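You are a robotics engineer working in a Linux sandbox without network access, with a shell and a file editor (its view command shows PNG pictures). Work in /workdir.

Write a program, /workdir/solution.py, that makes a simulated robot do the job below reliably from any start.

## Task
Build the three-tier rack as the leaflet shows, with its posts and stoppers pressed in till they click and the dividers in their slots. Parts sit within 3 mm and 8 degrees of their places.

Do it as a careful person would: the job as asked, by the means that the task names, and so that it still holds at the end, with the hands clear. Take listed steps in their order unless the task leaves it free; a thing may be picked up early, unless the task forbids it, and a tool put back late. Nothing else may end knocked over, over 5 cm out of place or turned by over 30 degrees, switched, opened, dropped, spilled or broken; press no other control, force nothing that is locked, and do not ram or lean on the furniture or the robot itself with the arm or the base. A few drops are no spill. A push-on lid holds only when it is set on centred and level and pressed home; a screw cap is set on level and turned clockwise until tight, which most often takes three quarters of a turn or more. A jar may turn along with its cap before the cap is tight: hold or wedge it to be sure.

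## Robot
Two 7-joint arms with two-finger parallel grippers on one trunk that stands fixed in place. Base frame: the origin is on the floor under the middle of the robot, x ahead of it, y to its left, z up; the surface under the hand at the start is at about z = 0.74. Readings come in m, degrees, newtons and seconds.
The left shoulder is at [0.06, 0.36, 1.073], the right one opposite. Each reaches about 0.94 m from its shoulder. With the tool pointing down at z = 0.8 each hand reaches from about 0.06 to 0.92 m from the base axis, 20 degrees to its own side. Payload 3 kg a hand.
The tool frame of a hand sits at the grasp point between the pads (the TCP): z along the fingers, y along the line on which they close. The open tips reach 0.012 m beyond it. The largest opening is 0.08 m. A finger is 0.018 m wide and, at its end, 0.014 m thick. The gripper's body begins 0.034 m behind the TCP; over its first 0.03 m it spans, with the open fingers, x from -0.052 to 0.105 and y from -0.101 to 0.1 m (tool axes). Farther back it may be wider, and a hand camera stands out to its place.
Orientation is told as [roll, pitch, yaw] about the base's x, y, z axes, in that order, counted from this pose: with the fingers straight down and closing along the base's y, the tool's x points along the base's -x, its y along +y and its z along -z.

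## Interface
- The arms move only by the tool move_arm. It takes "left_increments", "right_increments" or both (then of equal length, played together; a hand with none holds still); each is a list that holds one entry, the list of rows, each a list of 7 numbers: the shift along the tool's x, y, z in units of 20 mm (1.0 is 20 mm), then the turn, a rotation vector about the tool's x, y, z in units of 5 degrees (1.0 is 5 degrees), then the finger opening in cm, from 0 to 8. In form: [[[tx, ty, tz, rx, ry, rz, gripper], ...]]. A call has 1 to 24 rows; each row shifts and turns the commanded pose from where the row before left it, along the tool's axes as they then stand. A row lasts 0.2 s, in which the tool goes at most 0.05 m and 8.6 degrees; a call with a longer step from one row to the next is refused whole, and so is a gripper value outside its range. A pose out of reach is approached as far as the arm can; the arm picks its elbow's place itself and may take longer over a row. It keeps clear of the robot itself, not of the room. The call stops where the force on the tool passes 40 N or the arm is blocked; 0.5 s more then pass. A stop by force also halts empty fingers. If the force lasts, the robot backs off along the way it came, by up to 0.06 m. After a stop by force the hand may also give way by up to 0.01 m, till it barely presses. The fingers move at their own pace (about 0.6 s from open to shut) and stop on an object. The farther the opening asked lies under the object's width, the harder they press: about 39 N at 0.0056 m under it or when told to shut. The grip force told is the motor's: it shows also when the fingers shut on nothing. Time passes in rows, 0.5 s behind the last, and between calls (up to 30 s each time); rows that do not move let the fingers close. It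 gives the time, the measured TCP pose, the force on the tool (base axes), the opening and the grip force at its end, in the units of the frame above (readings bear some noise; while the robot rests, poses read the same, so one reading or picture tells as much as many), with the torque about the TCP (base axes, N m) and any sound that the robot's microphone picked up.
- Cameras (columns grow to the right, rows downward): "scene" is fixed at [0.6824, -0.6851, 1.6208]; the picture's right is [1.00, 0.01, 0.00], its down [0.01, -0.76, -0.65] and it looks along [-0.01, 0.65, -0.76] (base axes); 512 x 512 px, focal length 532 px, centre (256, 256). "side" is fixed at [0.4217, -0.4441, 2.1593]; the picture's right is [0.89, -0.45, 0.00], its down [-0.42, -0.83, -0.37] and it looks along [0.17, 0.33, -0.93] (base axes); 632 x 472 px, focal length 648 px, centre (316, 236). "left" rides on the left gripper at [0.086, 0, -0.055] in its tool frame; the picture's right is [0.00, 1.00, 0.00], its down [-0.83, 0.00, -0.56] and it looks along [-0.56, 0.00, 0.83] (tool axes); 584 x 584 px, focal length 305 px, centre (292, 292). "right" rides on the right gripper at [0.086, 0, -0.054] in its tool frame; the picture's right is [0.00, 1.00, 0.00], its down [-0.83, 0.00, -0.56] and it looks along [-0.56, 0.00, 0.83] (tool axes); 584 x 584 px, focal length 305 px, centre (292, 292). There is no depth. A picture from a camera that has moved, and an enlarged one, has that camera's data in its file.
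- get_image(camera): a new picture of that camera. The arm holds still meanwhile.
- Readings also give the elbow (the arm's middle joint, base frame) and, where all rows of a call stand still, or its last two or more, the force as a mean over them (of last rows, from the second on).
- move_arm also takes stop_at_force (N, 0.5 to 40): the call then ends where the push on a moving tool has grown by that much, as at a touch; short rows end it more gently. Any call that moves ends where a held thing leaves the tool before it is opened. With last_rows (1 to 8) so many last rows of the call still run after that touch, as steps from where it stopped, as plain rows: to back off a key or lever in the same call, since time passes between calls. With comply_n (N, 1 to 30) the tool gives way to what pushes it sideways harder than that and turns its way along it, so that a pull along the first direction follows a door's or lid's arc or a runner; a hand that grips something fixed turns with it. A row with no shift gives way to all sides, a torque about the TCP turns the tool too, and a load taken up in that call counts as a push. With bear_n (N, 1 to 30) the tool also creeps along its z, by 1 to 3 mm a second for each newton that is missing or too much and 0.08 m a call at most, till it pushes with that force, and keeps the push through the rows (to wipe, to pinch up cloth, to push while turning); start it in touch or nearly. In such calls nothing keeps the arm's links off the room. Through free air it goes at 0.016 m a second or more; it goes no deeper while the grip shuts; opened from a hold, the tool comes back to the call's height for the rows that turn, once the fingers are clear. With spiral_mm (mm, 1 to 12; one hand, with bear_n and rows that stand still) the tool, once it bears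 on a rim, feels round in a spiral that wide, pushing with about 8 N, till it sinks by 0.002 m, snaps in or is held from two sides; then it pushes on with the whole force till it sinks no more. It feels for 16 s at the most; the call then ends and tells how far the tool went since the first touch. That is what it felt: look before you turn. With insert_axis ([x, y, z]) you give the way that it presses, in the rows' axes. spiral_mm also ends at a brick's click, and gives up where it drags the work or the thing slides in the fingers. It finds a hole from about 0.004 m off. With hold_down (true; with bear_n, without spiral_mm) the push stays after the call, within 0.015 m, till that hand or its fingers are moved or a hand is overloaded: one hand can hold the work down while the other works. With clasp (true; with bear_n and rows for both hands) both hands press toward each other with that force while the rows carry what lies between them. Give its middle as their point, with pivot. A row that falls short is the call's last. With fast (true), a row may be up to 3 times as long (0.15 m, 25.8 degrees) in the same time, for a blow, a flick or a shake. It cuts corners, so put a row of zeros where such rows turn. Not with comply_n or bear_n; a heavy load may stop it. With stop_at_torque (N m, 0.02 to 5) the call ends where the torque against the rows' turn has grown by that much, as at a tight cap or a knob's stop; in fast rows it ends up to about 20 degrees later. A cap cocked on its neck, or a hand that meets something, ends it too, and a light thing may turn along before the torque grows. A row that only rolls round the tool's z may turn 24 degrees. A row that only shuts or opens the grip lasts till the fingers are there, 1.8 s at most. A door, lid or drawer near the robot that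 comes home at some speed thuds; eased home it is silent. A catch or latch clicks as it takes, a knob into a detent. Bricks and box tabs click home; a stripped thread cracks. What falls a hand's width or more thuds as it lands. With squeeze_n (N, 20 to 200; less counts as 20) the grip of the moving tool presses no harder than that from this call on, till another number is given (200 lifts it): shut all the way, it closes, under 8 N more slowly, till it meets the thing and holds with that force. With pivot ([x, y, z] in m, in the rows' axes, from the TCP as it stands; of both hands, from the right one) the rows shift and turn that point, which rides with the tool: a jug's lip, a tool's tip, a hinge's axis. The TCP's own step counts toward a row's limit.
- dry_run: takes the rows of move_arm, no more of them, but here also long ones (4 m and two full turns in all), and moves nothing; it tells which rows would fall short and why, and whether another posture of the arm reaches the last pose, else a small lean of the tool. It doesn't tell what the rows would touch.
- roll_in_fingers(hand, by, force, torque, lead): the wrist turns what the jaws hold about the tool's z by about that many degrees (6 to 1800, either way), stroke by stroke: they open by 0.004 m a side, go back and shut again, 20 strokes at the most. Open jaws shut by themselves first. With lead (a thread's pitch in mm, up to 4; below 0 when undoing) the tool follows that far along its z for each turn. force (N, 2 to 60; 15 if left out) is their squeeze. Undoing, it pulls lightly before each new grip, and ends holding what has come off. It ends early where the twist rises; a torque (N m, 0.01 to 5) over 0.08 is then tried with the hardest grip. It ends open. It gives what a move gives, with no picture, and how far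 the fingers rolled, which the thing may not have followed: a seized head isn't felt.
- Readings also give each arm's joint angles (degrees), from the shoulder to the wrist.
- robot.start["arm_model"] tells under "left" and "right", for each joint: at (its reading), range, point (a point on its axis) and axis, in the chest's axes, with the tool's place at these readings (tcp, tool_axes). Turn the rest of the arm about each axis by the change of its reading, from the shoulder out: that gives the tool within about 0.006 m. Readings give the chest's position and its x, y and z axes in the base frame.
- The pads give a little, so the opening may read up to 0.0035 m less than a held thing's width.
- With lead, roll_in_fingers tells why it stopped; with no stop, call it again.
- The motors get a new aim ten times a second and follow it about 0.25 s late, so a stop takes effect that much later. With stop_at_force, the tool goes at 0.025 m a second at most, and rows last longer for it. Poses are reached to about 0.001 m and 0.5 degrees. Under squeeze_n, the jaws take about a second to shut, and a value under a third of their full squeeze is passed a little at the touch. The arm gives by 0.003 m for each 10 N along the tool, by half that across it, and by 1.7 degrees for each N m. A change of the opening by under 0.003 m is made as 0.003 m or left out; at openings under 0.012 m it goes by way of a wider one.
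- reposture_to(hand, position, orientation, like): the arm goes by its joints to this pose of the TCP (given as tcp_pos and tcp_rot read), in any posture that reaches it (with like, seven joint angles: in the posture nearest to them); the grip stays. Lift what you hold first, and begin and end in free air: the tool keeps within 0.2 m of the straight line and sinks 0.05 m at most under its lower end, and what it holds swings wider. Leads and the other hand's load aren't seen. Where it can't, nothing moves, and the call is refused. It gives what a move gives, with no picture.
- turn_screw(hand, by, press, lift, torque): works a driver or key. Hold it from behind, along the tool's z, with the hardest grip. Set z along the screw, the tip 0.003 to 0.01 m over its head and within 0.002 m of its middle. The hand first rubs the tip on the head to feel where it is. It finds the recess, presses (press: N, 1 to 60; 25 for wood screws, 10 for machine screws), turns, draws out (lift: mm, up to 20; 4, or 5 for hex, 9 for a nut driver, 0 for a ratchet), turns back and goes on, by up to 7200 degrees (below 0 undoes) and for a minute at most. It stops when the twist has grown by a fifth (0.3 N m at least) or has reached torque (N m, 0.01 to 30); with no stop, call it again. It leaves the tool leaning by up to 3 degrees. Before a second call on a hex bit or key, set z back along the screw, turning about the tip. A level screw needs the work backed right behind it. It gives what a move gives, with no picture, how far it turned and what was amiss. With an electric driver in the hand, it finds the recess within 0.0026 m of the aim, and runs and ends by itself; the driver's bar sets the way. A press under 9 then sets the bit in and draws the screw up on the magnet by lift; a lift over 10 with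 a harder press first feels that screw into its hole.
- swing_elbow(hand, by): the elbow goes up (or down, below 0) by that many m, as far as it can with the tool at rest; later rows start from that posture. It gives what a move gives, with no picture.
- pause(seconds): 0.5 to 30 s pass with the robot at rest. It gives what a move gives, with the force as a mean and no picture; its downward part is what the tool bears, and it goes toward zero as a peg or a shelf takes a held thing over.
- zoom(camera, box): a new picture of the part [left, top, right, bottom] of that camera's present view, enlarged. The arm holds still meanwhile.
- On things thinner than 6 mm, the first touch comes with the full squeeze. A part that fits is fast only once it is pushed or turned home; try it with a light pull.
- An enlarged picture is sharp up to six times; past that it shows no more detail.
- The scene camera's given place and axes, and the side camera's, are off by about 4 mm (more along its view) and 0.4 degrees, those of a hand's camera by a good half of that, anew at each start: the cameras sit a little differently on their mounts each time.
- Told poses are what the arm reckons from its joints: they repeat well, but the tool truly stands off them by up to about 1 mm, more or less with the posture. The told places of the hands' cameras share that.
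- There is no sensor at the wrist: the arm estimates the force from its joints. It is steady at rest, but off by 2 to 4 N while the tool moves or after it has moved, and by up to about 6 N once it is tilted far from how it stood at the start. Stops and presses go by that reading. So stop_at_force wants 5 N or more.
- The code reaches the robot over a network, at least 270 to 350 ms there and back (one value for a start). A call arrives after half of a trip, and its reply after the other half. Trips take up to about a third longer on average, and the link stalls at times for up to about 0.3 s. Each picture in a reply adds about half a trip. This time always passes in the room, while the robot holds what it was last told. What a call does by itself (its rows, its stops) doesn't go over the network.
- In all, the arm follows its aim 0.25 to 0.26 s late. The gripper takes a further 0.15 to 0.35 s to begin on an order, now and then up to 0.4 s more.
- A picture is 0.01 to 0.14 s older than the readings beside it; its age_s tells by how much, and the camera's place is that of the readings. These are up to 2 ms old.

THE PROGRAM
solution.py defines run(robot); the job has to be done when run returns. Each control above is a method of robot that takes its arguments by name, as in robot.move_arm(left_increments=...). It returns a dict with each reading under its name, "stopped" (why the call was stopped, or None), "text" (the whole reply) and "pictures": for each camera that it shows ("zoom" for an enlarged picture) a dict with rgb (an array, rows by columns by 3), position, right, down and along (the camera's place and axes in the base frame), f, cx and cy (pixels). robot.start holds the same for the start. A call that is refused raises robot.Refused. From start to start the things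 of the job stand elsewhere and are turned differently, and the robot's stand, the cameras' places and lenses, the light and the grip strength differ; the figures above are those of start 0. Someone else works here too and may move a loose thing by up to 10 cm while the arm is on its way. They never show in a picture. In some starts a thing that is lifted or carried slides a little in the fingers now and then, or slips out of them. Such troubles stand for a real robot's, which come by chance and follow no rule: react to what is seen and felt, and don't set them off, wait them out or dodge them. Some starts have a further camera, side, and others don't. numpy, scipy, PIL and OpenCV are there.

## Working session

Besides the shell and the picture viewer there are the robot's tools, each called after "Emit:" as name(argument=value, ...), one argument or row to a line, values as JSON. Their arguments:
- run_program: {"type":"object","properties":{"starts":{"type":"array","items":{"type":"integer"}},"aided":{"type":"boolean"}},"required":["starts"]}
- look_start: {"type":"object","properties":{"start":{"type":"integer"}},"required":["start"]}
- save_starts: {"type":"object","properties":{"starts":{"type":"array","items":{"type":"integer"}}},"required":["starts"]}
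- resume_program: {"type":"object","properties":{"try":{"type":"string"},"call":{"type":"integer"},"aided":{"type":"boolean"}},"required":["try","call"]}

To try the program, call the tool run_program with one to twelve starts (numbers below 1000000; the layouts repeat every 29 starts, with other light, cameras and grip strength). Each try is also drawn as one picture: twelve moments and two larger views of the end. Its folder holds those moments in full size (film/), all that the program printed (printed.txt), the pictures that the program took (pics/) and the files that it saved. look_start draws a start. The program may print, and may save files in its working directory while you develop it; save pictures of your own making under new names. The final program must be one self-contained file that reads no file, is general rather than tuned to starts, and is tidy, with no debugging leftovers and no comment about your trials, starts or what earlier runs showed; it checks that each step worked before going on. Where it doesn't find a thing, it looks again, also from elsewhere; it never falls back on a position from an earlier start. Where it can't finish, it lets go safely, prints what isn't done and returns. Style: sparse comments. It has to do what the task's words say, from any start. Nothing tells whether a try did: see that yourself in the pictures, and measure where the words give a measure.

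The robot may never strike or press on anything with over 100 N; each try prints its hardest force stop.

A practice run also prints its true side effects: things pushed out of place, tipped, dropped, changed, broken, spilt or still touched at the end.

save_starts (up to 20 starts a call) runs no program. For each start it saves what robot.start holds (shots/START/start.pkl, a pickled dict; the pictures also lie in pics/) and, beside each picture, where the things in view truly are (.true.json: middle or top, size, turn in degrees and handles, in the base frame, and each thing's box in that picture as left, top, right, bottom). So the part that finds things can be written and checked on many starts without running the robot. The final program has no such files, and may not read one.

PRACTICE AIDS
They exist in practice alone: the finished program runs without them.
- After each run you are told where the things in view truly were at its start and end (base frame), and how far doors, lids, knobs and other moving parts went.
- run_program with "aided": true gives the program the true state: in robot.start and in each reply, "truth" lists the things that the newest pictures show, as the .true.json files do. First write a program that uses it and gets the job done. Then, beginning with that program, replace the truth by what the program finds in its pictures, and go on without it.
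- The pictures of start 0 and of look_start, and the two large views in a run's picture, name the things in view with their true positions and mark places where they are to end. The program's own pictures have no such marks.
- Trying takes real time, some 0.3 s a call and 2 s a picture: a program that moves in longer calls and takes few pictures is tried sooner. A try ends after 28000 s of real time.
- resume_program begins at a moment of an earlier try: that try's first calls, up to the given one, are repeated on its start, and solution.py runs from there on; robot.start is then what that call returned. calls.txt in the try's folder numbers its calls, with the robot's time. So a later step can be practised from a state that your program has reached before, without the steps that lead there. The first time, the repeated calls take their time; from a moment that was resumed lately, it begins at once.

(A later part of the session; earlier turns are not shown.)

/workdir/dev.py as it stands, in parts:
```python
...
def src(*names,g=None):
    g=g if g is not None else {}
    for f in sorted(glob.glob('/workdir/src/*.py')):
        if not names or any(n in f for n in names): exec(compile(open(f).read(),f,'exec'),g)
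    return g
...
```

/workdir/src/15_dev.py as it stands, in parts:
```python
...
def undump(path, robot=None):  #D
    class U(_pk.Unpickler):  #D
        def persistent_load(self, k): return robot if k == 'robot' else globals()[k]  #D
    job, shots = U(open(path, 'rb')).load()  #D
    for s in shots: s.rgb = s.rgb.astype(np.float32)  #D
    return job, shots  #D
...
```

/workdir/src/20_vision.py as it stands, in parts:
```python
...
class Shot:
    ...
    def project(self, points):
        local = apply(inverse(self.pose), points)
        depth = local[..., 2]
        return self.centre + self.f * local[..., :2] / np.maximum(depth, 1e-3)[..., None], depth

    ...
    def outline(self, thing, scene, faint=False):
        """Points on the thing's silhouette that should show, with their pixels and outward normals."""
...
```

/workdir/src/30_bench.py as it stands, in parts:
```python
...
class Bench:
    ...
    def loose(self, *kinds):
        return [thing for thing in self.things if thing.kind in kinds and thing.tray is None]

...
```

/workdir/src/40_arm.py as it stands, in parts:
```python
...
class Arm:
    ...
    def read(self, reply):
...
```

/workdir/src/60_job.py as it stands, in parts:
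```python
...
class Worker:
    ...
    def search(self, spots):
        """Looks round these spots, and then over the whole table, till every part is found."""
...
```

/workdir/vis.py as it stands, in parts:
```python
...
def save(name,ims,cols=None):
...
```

```bash
cd /workdir; cat src/20_vision.py
```

```text
def ramp(value, zero, one):
    return np.clip((value - zero) / (one - zero), 0, 1)


def sample(image, pixels):
    """Bilinear values at picture coordinates, shaped (rows, columns, 2)."""
    at = (pixels - 0.5).astype(np.float32)
    return cv2.remap(image, at[..., 0], at[..., 1], cv2.INTER_LINEAR, borderMode=cv2.BORDER_REPLICATE)


def nudge(frame, twist):
    """The motion by a small shift and turn given in the axes of a frame."""
    origin, axes = frame[:3, 3], frame[:3, :3]
    turn = spin(axes @ twist[3:])
    return pose(origin + axes @ twist[:3] - turn @ origin, turn)


def spread(shift, turn):
    return np.concatenate([np.broadcast_to(shift, 3) * MM, np.broadcast_to(turn, 3) * DEG])


def camera_pose(picture):
    axes = np.column_stack([picture['right'], picture['down'], picture['along']])
    return pose(picture['position'], Rotation.from_matrix(axes).as_matrix())


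class Eye:
    """A hand camera's mounting error and colour cast."""

    def __init__(self):
        self.trim = np.eye(4)
        self.woods = []


class Shot:
    def __init__(self, picture, eye, hands, wood=None):
        self.eye, self.hands = eye, hands
        self.told = camera_pose(picture)
        self.drift = np.eye(4)
        self.f = picture['f']
        self.centre = np.array([picture['cx'], picture['cy']], float)
        self.rgb = cv2.GaussianBlur(np.asarray(picture['rgb'], np.float32), (0, 0), 0.7)
        self.size = np.array(self.rgb.shape[1::-1])
        self.wood = self.find_wood() if wood is None else wood
        self.maps = {}

    @property
    def pose(self):
        return self.told @ self.eye.trim @ self.drift

    def project(self, points):
        local = apply(inverse(self.pose), points)
        depth = local[..., 2]
        return self.centre + self.f * local[..., :2] / np.maximum(depth, 1e-3)[..., None], depth

    def rays(self, pixels):
        local = np.concatenate([(pixels - self.centre) / self.f, np.ones_like(pixels[..., :1])], -1)
        return unit(local) @ self.pose[:3, :3].T

    def within(self, pixels, margin=3):
        return ((pixels > margin) & (pixels < self.size - margin)).all(-1)

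    def chroma(self, rgb):
        red, green, blue = np.moveaxis(np.log(rgb + 4), -1, 0)
        return red - green, blue - green, rgb[..., 1]

    def find_wood(self):
        """The table's colour, which serves as the white balance."""
        u, v, light = self.chroma(self.rgb[::4, ::4])
        wood = (u > 0.03) & (u < 0.38) & (v < -0.15) & (v > -0.6) & (light > 35) & (light < 215)
        if wood.mean() > 0.04:
            self.eye.woods.append([np.median(channel[wood]) for channel in (u, v, light)])
        if not self.eye.woods:
            return np.array([0.19, -0.32, 100.0])
        return (np.median(self.eye.woods, axis=0) + self.eye.woods[-1]) / 2

    def likeness(self, colour):
        """How much each pixel looks like this colour, from 0 to 1."""
        if colour not in self.maps:
            u, v, light = self.chroma(self.rgb)
            u, v, light = u - self.wood[0] + 0.18, v - self.wood[1] - 0.28, light / self.wood[2]
            if colour == 'white':
                warm = (u - v) / 0.46
                value = (ramp(warm, 0.80, 0.35) * ramp(warm, -0.65, -0.35)
                         * ramp(np.abs(u + 0.63 * v), 0.26, 0.13) * ramp(light, 0.38, 0.62))
            elif colour == 'wood':
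                value = ramp(u - v, 0.05, 0.2) * ramp(light, 0.3, 0.5)
            elif colour == 'lavender':
                value = ramp(v, 0.06, 0.22) * ramp(v, 0.85, 0.65) * ramp(u, 0.26, 0.12) * ramp(u, -0.45, -0.25)
                value = value * ramp(light, 0.15, 0.3)
            elif colour == 'pink':
                value = ramp(u + 0.63 * v, 0.12, 0.32) * ramp(u, 0.12, 0.26) * ramp(v, -0.2, -0.08)
                value = value * ramp(light, 0.1, 0.2)
            elif colour == 'teal':
                value = ramp(u, -0.2, -0.5) * ramp(v, 0.55, 0.35) * ramp(v, -0.45, -0.25)
            else:
                value = ramp(v + 1.2 * u, -0.24, -0.48) * ramp(u, -0.12, 0.02)
            self.maps[colour] = value.astype(np.float32)
        return self.maps[colour]

    def cast(self, rays, frame, solids):
        back = inverse(frame)
        origin, local = apply(back, self.pose[:3, 3]), rays @ back[:3, :3].T
        return np.min([solid.entry(origin, local) for solid in solids], axis=0)

    def free_range(self, scene, colour):
        """How far the view is open at every third pixel, which is not at all toward known things of this colour."""
        pixels = np.moveaxis(np.indices(self.size[::-1] // 3 + 1)[::-1], 0, -1) * 3 + 1.5
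        rays = self.rays(pixels.reshape(-1, 2))
        reach, blind = np.full(len(rays), np.inf), np.zeros(len(rays), bool)
        for thing in scene:
            hit = self.cast(rays, thing.pose, thing.solids)
            blind, reach = np.where(hit < reach, thing.colour == colour, blind), np.minimum(reach, hit)
        for frame, solids in self.hands:
            blind |= np.isfinite(self.cast(rays, frame, solids))
        blind = ndimage.binary_dilation(blind.reshape(pixels.shape[:2]))
        return np.where(blind, 0, reach.reshape(blind.shape))

    def cover(self, bodies, grow=0):
        """The pixels that these posed solids take up."""
        mask = np.zeros(self.size[::-1], np.uint8)
        for frame, solids in bodies:
            for solid in solids:
                local = apply(inverse(self.pose) @ frame, solid.points)
                front, behind = local[local[:, 2] > 0.004], local[local[:, 2] <= 0.004]
                if len(front):
                    cuts = [a + (b - a) * (a[2] - 0.004) / (a[2] - b[2]) for a in front[:8] for b in behind[:8]]
                    local = np.vstack([front, *cuts])
                    pixels = np.clip(self.centre + self.f * local[:, :2] / local[:, 2:], -20000, 20000)
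                    cv2.fillConvexPoly(mask, cv2.convexHull(pixels.astype(np.int32)), 1)
        if grow:
            mask = cv2.dilate(mask, np.ones((2 * grow + 1, 2 * grow + 1), np.uint8))
        return mask

    def outline(self, thing, scene, faint=False):
        """Points on the thing's silhouette that should show, with their pixels and outward normals."""
        points, normals = [], []
        for solid in thing.solids:
            corners = apply(thing.pose, solid.points)
            pixels, depth = self.project(corners)
            if depth.min() < 0.02 or (pixels.max(0) < 0).any() or (pixels.min(0) > self.size).any():
                continue
            a = cv2.convexHull(pixels.astype(np.float32), returnPoints=False).ravel()
            b = np.roll(a, -1)
            run = pixels[b] - pixels[a]
            length = np.linalg.norm(run, axis=1)
            ends = np.cumsum(length)
            stops = np.arange(1.0, ends[-1], max(3.0, 1.5 * MM * self.f / depth.mean()))
            side = np.searchsorted(ends, stops)
            part = (1 - (ends[side] - stops) / length[side])[:, None]
            normal = unit(run[side])[:, ::-1] * (1, -1)
            outward = np.sign(((pixels[a[side]] - pixels[a].mean(0)) * normal).sum(1))
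            points.append(corners[a[side]] * (1 - part) + corners[b[side]] * part)
            normals.append(normal * outward[:, None])
        if not points:
            return np.zeros((0, 3)), np.zeros((0, 2)), np.zeros((0, 2))
        points, normals = np.vstack(points), np.vstack(normals)
        pixels, depth = self.project(points)
        keep = self.within(pixels, 6)
        points, normals, pixels, depth = points[keep], normals[keep], pixels[keep], depth[keep]
        outside = self.rays(pixels + normals * np.maximum(2, MM * self.f / depth)[:, None])
        direct = self.rays(pixels)
        distance = np.linalg.norm(points - self.pose[:3, 3], axis=1)
        clear = np.ones(len(points), bool)
        for other in scene:
            hit = self.cast(outside, other.pose, other.solids)
            blends = other is thing or (other.colour == thing.colour and not faint)
            clear &= np.isinf(hit) if blends else hit > distance + 4 * MM * (other.colour == thing.colour)
            if other is not thing:
                clear &= self.cast(direct, other.pose, other.solids) > distance - MM
        for frame, solids in self.hands:
            clear &= np.isinf(self.cast(outside, frame, solids)) & (self.cast(direct, frame, solids) > distance)
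        return points[clear], pixels[clear], normals[clear]

    def edges(self, thing, scene, span, faint=False):
        """How far the seen edge lies outside the expected one in m, and how that changes as each point moves."""
        faint = faint and thing.colour == 'white'
        points, pixels, normals = self.outline(thing, scene, faint)
        if not len(points):
            return points, points, np.zeros(0), np.zeros(0)
        local = apply(inverse(self.pose), points)
        grain = local[:, 2] / self.f
        step = np.maximum(span / grain, 2.5) / 10
        ticks = np.arange(-16, 17)
        line = pixels[:, None] + normals[:, None] * (step[:, None] * ticks)[..., None]
        total = np.cumsum(sample(self.likeness(thing.colour), line), axis=1)
        at = np.arange(6, 27)
        inside = (total[:, at - 1] - total[:, at - 5]) / 4
        drop = inside - (total[:, at + 6] - total[:, at]) / 6
        if faint:
            u, v, light = self.chroma(sample(self.rgb, line))
            tone = np.cumsum(np.dstack([3 * u, 3 * v, np.log(light + 4)]), axis=1)
            jump = np.linalg.norm(tone[:, at - 1] - tone[:, at - 4] - tone[:, at + 3] + tone[:, at], axis=2) / 3
            drop = np.maximum(drop, 0.7 * ramp(inside, 0.2, 0.6) * jump / (jump + 0.2))
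        best = np.argmax(drop * (1 - 0.002 * ticks[at] ** 2), axis=1)
        found = (drop[np.arange(len(best)), best] > 0.3) & (best > 0) & (best < 20)
        offset = ticks[at][best] * step

        fine = np.maximum(0.5, step / 2)[:, None] * np.arange(-6, 7)
        line = pixels[:, None] + normals[:, None] * (offset[:, None] + fine)[..., None]
        change = np.diff(sample(self.rgb, line) ** 1.5, axis=1)
        way = unit(change[:, 2:-2].sum(1))
        slope = (change * way[:, None]).sum(2)
        slope = np.maximum(slope - 0.4 * slope[:, 2:-2].max(1, keepdims=True), 0) + 1e-6
        offset = offset + (slope * (fine[:, 1:] + fine[:, :-1]) / 2).sum(1) / slope.sum(1)

        across = np.column_stack([normals, -(normals * local[:, :2]).sum(1) / local[:, 2]]) @ self.pose[:3, :3].T
        return points, across, np.where(found, offset * grain, np.nan), grain


class Loose:
    """Things that a fit may move as one, about a frame and within a prior spread."""

    def __init__(self, things, frame, sigma):
        self.things, self.frame, self.sigma = things, frame, sigma


def fit(shots, scene, groups, spans=(6, 3, 1.5), drifts=None, trim=None, faint=False):
    """Lays the outlines of the groups on the pictures. Gives each thing's count of points and the share that fit."""
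    drifts = drifts or {}
    eyes = list({id(shot.eye): shot.eye for shot in shots}.values()) if trim is not None else []
    owners = [*groups, *drifts, *eyes]
    column = {id(owner): 6 * k for k, owner in enumerate(owners)}
    sigma = np.concatenate([group.sigma for group in groups] + list(drifts.values()) + [trim] * len(eyes))
    sigma = np.maximum(sigma, 1e-7)
    total = np.zeros(len(sigma))

    def lever(points, across, frame):
        return np.hstack([across @ frame[:3, :3], np.cross(points - frame[:3, 3], across) @ frame[:3, :3]])

    for span in spans:
        blocks, tally = [], {thing: [0, 0] for group in groups for thing in group.things}
        for shot, group in itertools.product(shots, groups):
            for thing in group.things:
                points, across, offset, grain = shot.edges(thing, scene, span * MM, faint)
                tally[thing][0] += len(offset)
                found = np.isfinite(offset)
                if found.sum() < 4:
                    continue
                points, across = points[found], across[found]
                rows = np.zeros((len(points), len(sigma)))
                rows[:, column[id(group)]:][:, :6] = lever(points, across, group.frame)
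                for owner in (shot, shot.eye):
                    if id(owner) in column:
                        rows[:, column[id(owner)]:][:, :6] = -lever(points, across, shot.pose)
                noise = np.hypot(0.12 * MM, 0.35 * grain[found])
                blocks.append((thing, rows * sigma, offset[found], noise, min(1.0, 25 / len(points))))
        if not blocks:
            break
        rows, offset, noise = (np.concatenate([entry[k] for entry in blocks]) for k in (1, 2, 3))
        share = np.concatenate([np.full(len(entry[2]), entry[4]) for entry in blocks])
        move = np.zeros(len(sigma))
        for width in (0.6, 0.3, 0.15, 0.08):
            scale = np.maximum(width * span * MM, 2 * noise)
            weight = share / noise ** 2 / (1 + ((offset - rows @ move) / scale) ** 2) ** 2
            move = np.linalg.solve(rows.T @ (rows * weight[:, None]) + np.eye(len(sigma)),
                                   rows.T @ (offset * weight) - total)
        total += move
        for thing, rows, offset, noise, _ in blocks:
            tally[thing][1] += int((np.abs(offset - rows @ move) < 0.3 * MM + 2 * noise).sum())
        for owner, twist in zip(owners, (move * sigma).reshape(-1, 6)):
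            if isinstance(owner, Loose):
                motion = nudge(owner.frame, twist)
                owner.frame = pose(apply(motion, owner.frame[:3, 3]), owner.frame[:3, :3])
                for thing in owner.things:
                    thing.pose = motion @ thing.pose
            elif isinstance(owner, Shot):
                owner.drift = owner.drift @ nudge(np.eye(4), twist)
            else:
                owner.trim = owner.trim @ nudge(np.eye(4), twist)
    return {thing: (seen, good / max(seen, 1)) for thing, (seen, good) in tally.items()}
```

```bash
cd /workdir; cat dev.py; cat > t_a.py <<'E'
from dev import *
G=src(); globals().update(G)
from PIL import Image
job,shots=undump('runs/024_start106/search001_1.pkl')
ims=[]
for sh in shots:
    im=np.clip(sh.rgb,0,255).astype(np.uint8).copy()
    for t in job.bench.loose('stopper'):
        p,d=sh.project(t.middle); cv2.circle(im,tuple(int(v) for v in p),25,(255,0,0),1)
        print(t.middle,len(sh.outline(t,job.bench.scene)[0]))
    ims.append(im)
Image.fromarray(np.hstack(ims)).save('/tmp/a.png')
E
python3 t_a.py
```

```text
import json,glob,pickle,numpy as np,cv2
from PIL import Image
from vis import load,save
def src(*names,g=None):
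    g=g if g is not None else {}
    for f in sorted(glob.glob('/workdir/src/*.py')):
        if not names or any(n in f for n in names): exec(compile(open(f).read(),f,'exec'),g)
    return g
def truth(s):
    th={}
    for f in glob.glob(f'/workdir/shots/{s%29}/pics/*.true.json'):
        for t in json.load(open(f))['things']: th[(t['name'],tuple(t['centre']))]=t
    return list(th.values())
def true_things(G,s):
    out=[]
    for t in truth(s):
        c=t['centre']; n=t['name']
        if 'tray' in n: out.append(G['Thing']('tray',n.split()[0],G['flat'](c[0],c[1],c[2]-.02,t['yaw'])))
        if 'divider' in n: out.append(G['Thing']('divider','yellow',G['flat'](c[0],c[1],c[2]-.02,t['yaw']+90)))
        if 'post' in n: out.append(G['Thing']('post','white',G['flat'](c[0],c[1],c[2]-.0455)))
    return out
def mount(G,s,side):
    d=pickle.load(open(f'/workdir/shots/{s%29}/start.pkl','rb'))
    from scipy.spatial.transform import Rotation as Ro
    T=G['pose'](d[side+'_tcp_pos'],Ro.from_euler('xyz',d[side+'_tcp_rot'],degrees=True).as_matrix()@G['DOWN'])
    return G['inverse'](T)@G['camera_pose'](d['pictures'][side])
def survey_shots(G,s):
    eyes={k:G['Eye']() for k in('left','right')}; shots=[]
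    for f in sorted(glob.glob(f'/workdir/runs/007_start{s}/pics/*.png')):
        if '/000_' in f: continue
        side='left' if 'left' in f else 'right'; p=load(f)
        T=G['camera_pose'](p)@G['inverse'](mount(G,s,side))
        sh=G['Shot'](p,eyes[side],[(T,G['fingers'](0.08)+G['PALM'][:1])]); sh.name=f.split('/')[-1]; shots.append(sh)
    return eyes,shots
def overlay(sh,things,scene,span=None,scale=1):
    im=cv2.resize(np.clip(sh.rgb,0,255).astype(np.uint8),None,fx=scale,fy=scale,interpolation=cv2.INTER_CUBIC)
    for t in things:
        P,px,n=sh.outline(t,scene)
        if span: _,_,off,gr=sh.edges(t,scene,span)
        for i,q in enumerate(px):
            c=(0,255,0) if not span or np.isfinite(off[i]) else (255,0,0)
            cv2.circle(im,tuple(int(round((v*scale-.5)*8)) for v in q),6,c,-1,cv2.LINE_AA,3)
    return im
[ 0.5579 -0.0299  0.76  ] 29
[ 0.6184 -0.1346  0.7597] 53
[ 0.5228 -0.1033  0.7508] 0
[ 0.6688 -0.1573  0.7596] 46
[ 0.5579 -0.0299  0.76  ] 26
[ 0.6184 -0.1346  0.7597] 57
[ 0.5228 -0.1033  0.7508] 53
[ 0.6688 -0.1573  0.7596] 59
[ 0.5579 -0.0299  0.76  ] 23
[ 0.6184 -0.1346  0.7597] 38
[ 0.5228 -0.1033  0.7508] 29
[ 0.6688 -0.1573  0.7596] 40
```

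View /tmp/a.png

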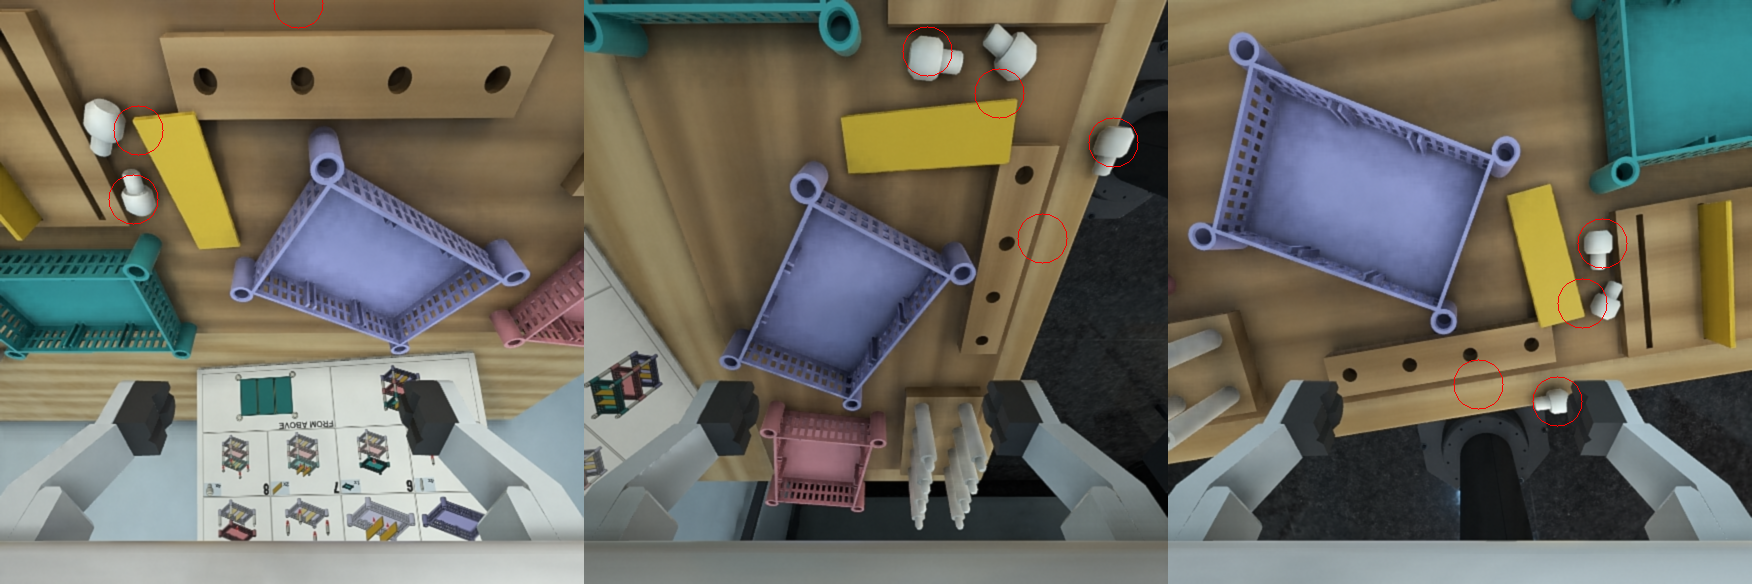

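```bash
cd /workdir; cat > t_a.py <<'E'
import glob,re,numpy as np
seen={}
for f in sorted(glob.glob('runs/*/log.txt')):
    s=int(f.split('start')[1].split('/')[0]); L=open(f).read().split('\n')
    b=[i for i,l in enumerate(L) if l.startswith('bench')]
    if not b: continue
    num=lambda t: np.array([float(v) for v in t.split()])
    kit=num(re.search(r'kit \[(.*?)\]',L[b[0]]).group(1))
    st=[(num(re.search(r'\[(.*?)\]',l).group(1)),l.split('head')[1]) for l in L[b[0]+1:b[0]+9] if l.startswith('    white stopper')]
    seen.setdefault(s%29,[]).append((f.split('/')[1],kit,st))
for k in range(29):
    if k not in seen: print(k,'-'); continue
    n,kit,st=seen[k][-1]
    print(k,len(seen[k]),n,' '.join(f'({(p[0]-kit[0])*1000:.0f},{(p[1]-kit[1])*1000:.0f},{p[2]*1000-740:.0f}|{float(h):.0f})' for p,h in st))
E
python3 t_a.py; cat t_stop.py | head -30
```

```text
0 4 016_start58 (-32,-36,20|-103) (15,-384,20|30) (31,-152,20|42) (24,158,21|150)
1 3 016_start59 (83,-147,20|-120) (21,133,21|95) (14,-126,20|40) (-44,223,12|155)
2 3 015_start60 (28,-124,21|-73) (108,221,20|4) (32,-2,20|-10) (5,140,20|7)
3 2 013_start32 (77,-151,20|122) (42,-83,20|129) (14,118,19|146) (32,31,19|106)
4 2 018_start91 (-20,147,20|166) (48,-139,20|-64) (44,-39,20|154) (269,53,20|55)
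5 2 013_start34 (87,-144,20|85) (72,144,20|153) (36,38,20|73) (-0,-124,20|-37)
6 2 018_start93 (35,136,20|120) (87,159,20|-163) (-32,-130,20|-14) (32,84,20|-15)
7 2 018_start94 (43,-150,20|-53) (38,-74,20|142) (9,142,21|20) (-51,142,11|-98)
8 2 018_start95 (-7,-150,21|87) (34,-116,20|59) (-3,143,20|156) (234,192,20|161)
9 2 018_start96 (40,132,20|122) (78,-149,20|-170) (-22,-133,20|-6) (-56,104,12|89)
10 2 018_start97 (-32,-3,20|98) (42,-137,20|-105) (51,-10,20|-71) (-31,-144,20|139)
11 2 018_start98 (65,-154,20|122) (-19,-152,20|16) (53,133,20|-178) (0,120,20|165)
12 2 018_start99 (37,-28,20|-103) (50,137,20|-20) (-51,193,11|74) (-17,-148,21|-167)
13 4 024_start100 (94,-145,20|83) (13,166,20|-94) (-76,-28,12|-69) (-24,-126,20|68)
14 2 024_start101 (42,-148,20|-100) (109,-134,20|85) (36,-26,20|-49) (-33,-109,20|-14)
15 2 024_start102 (23,-144,20|-158) (-3,136,20|24) (248,-36,20|-79) (262,8,20|69)
16 2 024_start103 (19,-140,20|42) (-48,85,12|14) (272,91,20|6) (287,-68,20|-159)
17 3 024_start104 (157,-172,20|-83) (-13,149,21|15) (262,39,20|-2) (260,80,20|76)
18 2 024_start105 (23,166,20|-36) (73,-111,20|120) (-59,-59,12|101) (-56,-125,11|118)
19 1 024_start106 (-32,-30,20|77) (29,-134,20|-62) (-67,-103,11|90) (79,-157,20|174)
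20 2 024_start107 (0,-27,34|-84) (67,146,20|106) (12,-126,20|-157) (2,159,20|-105)
21 3 016_start79 (39,166,20|-6) (-22,156,20|-121) (45,-74,20|-144) (42,9,20|143)
22 1 015_start80 (0,29,33|11) (-47,38,12|19) (333,-50,12|-125) (298,8,12|2)
23 3 011_start23 (71,-139,20|-69) (4,-141,20|-100) (-34,152,20|8) (33,2,20|-8)
24 1 014_start53 (47,-113,20|-12) (147,190,20|-45) (34,-16,20|30) (-28,-160,20|-165)
25 1 014_start54 (86,-155,20|149) (39,123,20|31) (-29,-150,20|166) (31,-60,20|7)
26 1 014_start55 (0,29,33|-30) (72,162,20|-100) (-0,-27,33|-62) (-4,-153,20|112)
27 1 014_start56 (-56,2,10|144) (45,-4,20|-170) (-29,-116,20|97) (-27,-156,20|12)
28 1 016_start86 (85,-148,20|-75) (-30,-142,20|-96) (-5,131,20|-19) (-56,6,10|-125)
from dev import *
from scipy.optimize import least_squares
G=src('10_','20_','30_'); globals().update(G)
np.set_printoptions(precision=2,suppress=True,linewidth=170)
eyes,sv=survey_shots(G,23); b=Bench()
for k,c,p in pickle.load(open('/tmp/benches.pkl','rb'))[23][0]: b.things.append(Thing(k,c,p))
b.find_kit()
sets={'left':('035_left','045_left','051_left','036_zoom','038_zoom','039_zoom','046_zoom','052_zoom'),'right':('003_right','010_right','016_right','022_right','028_right','004_zoom','007_zoom','011_zoom','017_zoom','029_zoom')}
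shots={}
for side,ns in sets.items():
    M=mount(G,23,side); w=None
    for n in ns:
        p=load(f'runs/004_start23/pics/{n}.png'); T=camera_pose(p)@inverse(M)
        shots[n]=Shot(p,eyes[side],[(T,fingers(.08)+PALM[:1])],w if 'zoom' in n else None); w=shots[n].wood
al=sv+list(shots.values())
fit(al,b.scene,[resting(t,2,.1) for t in b.things if t.kind!='stopper'],(8,4,2),{sh:spread(.5,.04) for sh in al},spread(2.5,.25))
st=[t for t in b.loose('stopper')]; al=list(shots.values())
def build(v):
    SHAPES['stopper'][:]=[turned([(v[0],v[1]),(v[2],v[3]),(15,v[3])]),turned([(v[4],v[5]),(v[6],v[7]),(v[8],v[7]),(v[9],v[10])])]
v=np.array([0,4.5,1.5,6,14,8,17,11,28.5,33,7.]); 
for it in range(8):
    build(v); q=fit(al,b.scene,[resting(t,3,1,.3) for t in st],(4,2,1))
    A=np.diag(1/np.array([.01,1,1,1,1,1,1,1,1,1,1.]+[1,1,1,.001,.03,.1]*4)**2); B=np.zeros(35)
    for sh in al:
        for k,t in enumerate(st):
            P,ac,off,gr=sh.edges(t,b.scene,.0015); ok=np.isfinite(off)
            if ok.sum()<4: continue
            P,ac,off,gr=P[ok],ac[ok],off[ok]*1000,gr[ok]; L=apply(inverse(t.pose),P)*1000; a=ac@t.pose[:3,:3]
            r=np.linalg.norm(L[:,:2],axis=1); ar=(a[:,:2]*unit(L[:,:2])).sum(1); az=a[:,2]; J=np.zeros((len(P),35)); head=(r>v[3]+.05)|(L[:,2]>15.1)
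            hat=lambda zs,i:np.interp(L[:,2],zs,np.eye(len(zs))[i])
```

```bash
cd /workdir; cat > solution.py <<'E'
import numpy as np
from PIL import Image
def run(robot):
    p = robot.start['pictures']['scene']
    v = np.array([0.55, -0.06, 0.755]) - p['position']
    c = np.array([p['cx'], p['cy']]) + p['f'] * np.array([v @ p['right'], v @ p['down']]) / (v @ p['along'])
    ims = []
    for k in range(8):
        r = robot.zoom(camera='scene', box=[int(c[0]-45), int(c[1]-45), int(c[0]+45), int(c[1]+45)])
        ims.append(np.array(Image.fromarray(np.asarray(r['pictures']['zoom']['rgb'], np.uint8)).resize((300, 300))))
        robot.pause(seconds=30)
    Image.fromarray(np.vstack([np.hstack(ims[:4]), np.hstack(ims[4:])])).save('ledge.png')
E
grep -n '^      t' runs/024_start106/log.txt | head -45 | cut -c1-150 | awk '{print $1,$2,$3,$4,$5,$6,$7,$8,$9}' | tail -32
```

```text
25: t68 r (0.5995 -0.5700 1.1098 -0.2 0.0 -0.1)
26: t74 l (0.6332 -0.1268 0.8415 -21.1 0.1 -3.7)
27: t76 l (0.6267 -0.1907 0.8259 0.0 0.0 -12.0)
31: t79 l (0.6269 -0.1906 0.8230 0.0 0.0 -12.0)
32: t80 l (0.6256 -0.1901 0.8230 0.0 0.0 -12.0)
33: t81 l (0.6266 -0.1894 0.8144 0.0 0.0 -12.0)
34: t83 l (0.6258 -0.1901 0.7806 0.0 0.0 -12.0)
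35: t85 l (0.6259 -0.1900 0.7810 -0.0 0.0 -12.0)
36: t86 l (0.6261 -0.1899 0.8099 0.0 0.0 -12.0)
39: t90 l (0.7037 -0.0360 0.8417 -17.7 0.1 -12.0)
41: t92 l (0.7037 -0.0361 0.8417 -17.7 0.1 -12.1)
42: t94 l (0.7037 -0.0355 0.8816 -17.7 0.1 -12.1)
44: t98 l (0.6027 0.5704 1.1100 0.0 -0.2 0.2)
45: t100 l (0.6028 0.5702 1.1101 0.0 -0.2 0.1)
46: t104 r (0.6377 -0.0361 0.9400 -0.1 0.0 -14.7)
47: t108 r (0.7035 -0.0516 0.9475 90.1 -0.2 0.0)
48: t110 r (0.7030 -0.0518 0.9483 90.3 0.1 0.1)
49: t111 r (0.7037 -0.0511 0.9476 89.9 0.1 -0.1)
50: t116 r (0.6357 -0.0240 0.9402 170.3 0.1 24.7)
66: t133 r (0.6013 -0.2020 0.9473 24.8 0.2 -3.8)
67: t135 r (0.5948 -0.2315 0.9494 -0.0 -0.1 -15.2)
68: t140 r (0.6608 -0.2483 0.9588 89.8 0.2 0.0)
69: t144 r (0.5936 -0.2214 0.9476 170.0 0.1 25.1)
84: t157 l (0.5849 0.2485 1.0252 0.1 0.0 -15.0)
85: t162 l (0.6481 0.2643 1.0364 -90.0 0.2 0.1)
86: t166 l (0.5820 0.2386 1.0244 -170.1 0.1 24.7)
102: t183 r (0.6998 -0.4419 0.9409 25.0 0.0 -4.0)
103: t185 r (0.7175 -0.4801 0.9403 0.1 0.2 -15.0)
104: t187 r (0.7180 -0.4797 0.9402 -0.0 -0.1 -14.9)
105: t192 r (0.7834 -0.4963 0.9438 90.2 -0.1 0.0)
106: t196 r (0.7163 -0.4684 0.9402 170.0 0.0 22.4)
107: t198 r (0.7170 -0.4685 0.9395 170.2 -0.1 22.6)
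```

Emit:
run_program(
  starts=[106],
)

```text
start 106: the program ran to its end; ended at 251 s after 16 calls; force stops 0; side effects: none; picture: runs/025_start106/film.png
truly, at the start (base frame, m): lavender rack tray middle [0.74, 0.04, 0.769], turned -120.0 degrees; pink rack tray middle [0.785, 0.326, 0.769], turned 80.0 degrees; teal rack tray middle [0.79, -0.265, 0.769], turned -90.0 degrees; yellow divider middle [0.627, -0.19, 0.769], turned -90.0 degrees; yellow divider middle [0.627, -0.242, 0.769], turned -90.0 degrees; yellow divider middle [0.627, -0.294, 0.769], turned -90.0 degrees; yellow divider middle [0.627, -0.346, 0.769], turned -90.0 degrees; white rack post middle [0.59, 0.355, 0.796], turned 180.0 degrees; white rack post middle [0.59, 0.303, 0.796], turned 180.0 degrees; white rack post middle [0.59, 0.251, 0.796], turned 180.0 degrees; white rack post middle [0.59, 0.199, 0.796], turned 180.0 degrees; white rack post middle [0.645, 0.355, 0.796], turned 180.0 degrees; white rack post middle [0.645, 0.303, 0.796], turned 180.0 degrees; white rack post middle [0.645, 0.251, 0.796], turned 180.0 degrees; white rack post middle [0.645, 0.199, 0.796], turned 180.0 degrees; white corner stopper middle [0.523, -0.097, 0.751], turned 178.0 degrees
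truly, at the end (base frame, m): lavender rack tray middle [0.74, 0.04, 0.769], turned -120.0 degrees; pink rack tray middle [0.785, 0.326, 0.769], turned 80.0 degrees; teal rack tray middle [0.79, -0.265, 0.769], turned -90.0 degrees; yellow divider middle [0.627, -0.19, 0.769], turned -90.0 degrees; yellow divider middle [0.627, -0.242, 0.769], turned -90.0 degrees; yellow divider middle [0.627, -0.294, 0.769], turned -90.0 degrees; yellow divider middle [0.627, -0.346, 0.769], turned -90.0 degrees; white rack post middle [0.59, 0.355, 0.796], turned 180.0 degrees; white rack post middle [0.59, 0.303, 0.796], turned 180.0 degrees; white rack post middle [0.59, 0.251, 0.796], turned 180.0 degrees; white rack post middle [0.59, 0.199, 0.796], turned 180.0 degrees; white rack post middle [0.645, 0.355, 0.796], turned 180.0 degrees; white rack post middle [0.645, 0.303, 0.796], turned 180.0 degrees; white rack post middle [0.645, 0.251, 0.796], turned 180.0 degrees; white rack post middle [0.645, 0.199, 0.796], turned 180.0 degrees; white corner stopper middle [0.523, -0.097, 0.751], turned 178.0 degrees
```

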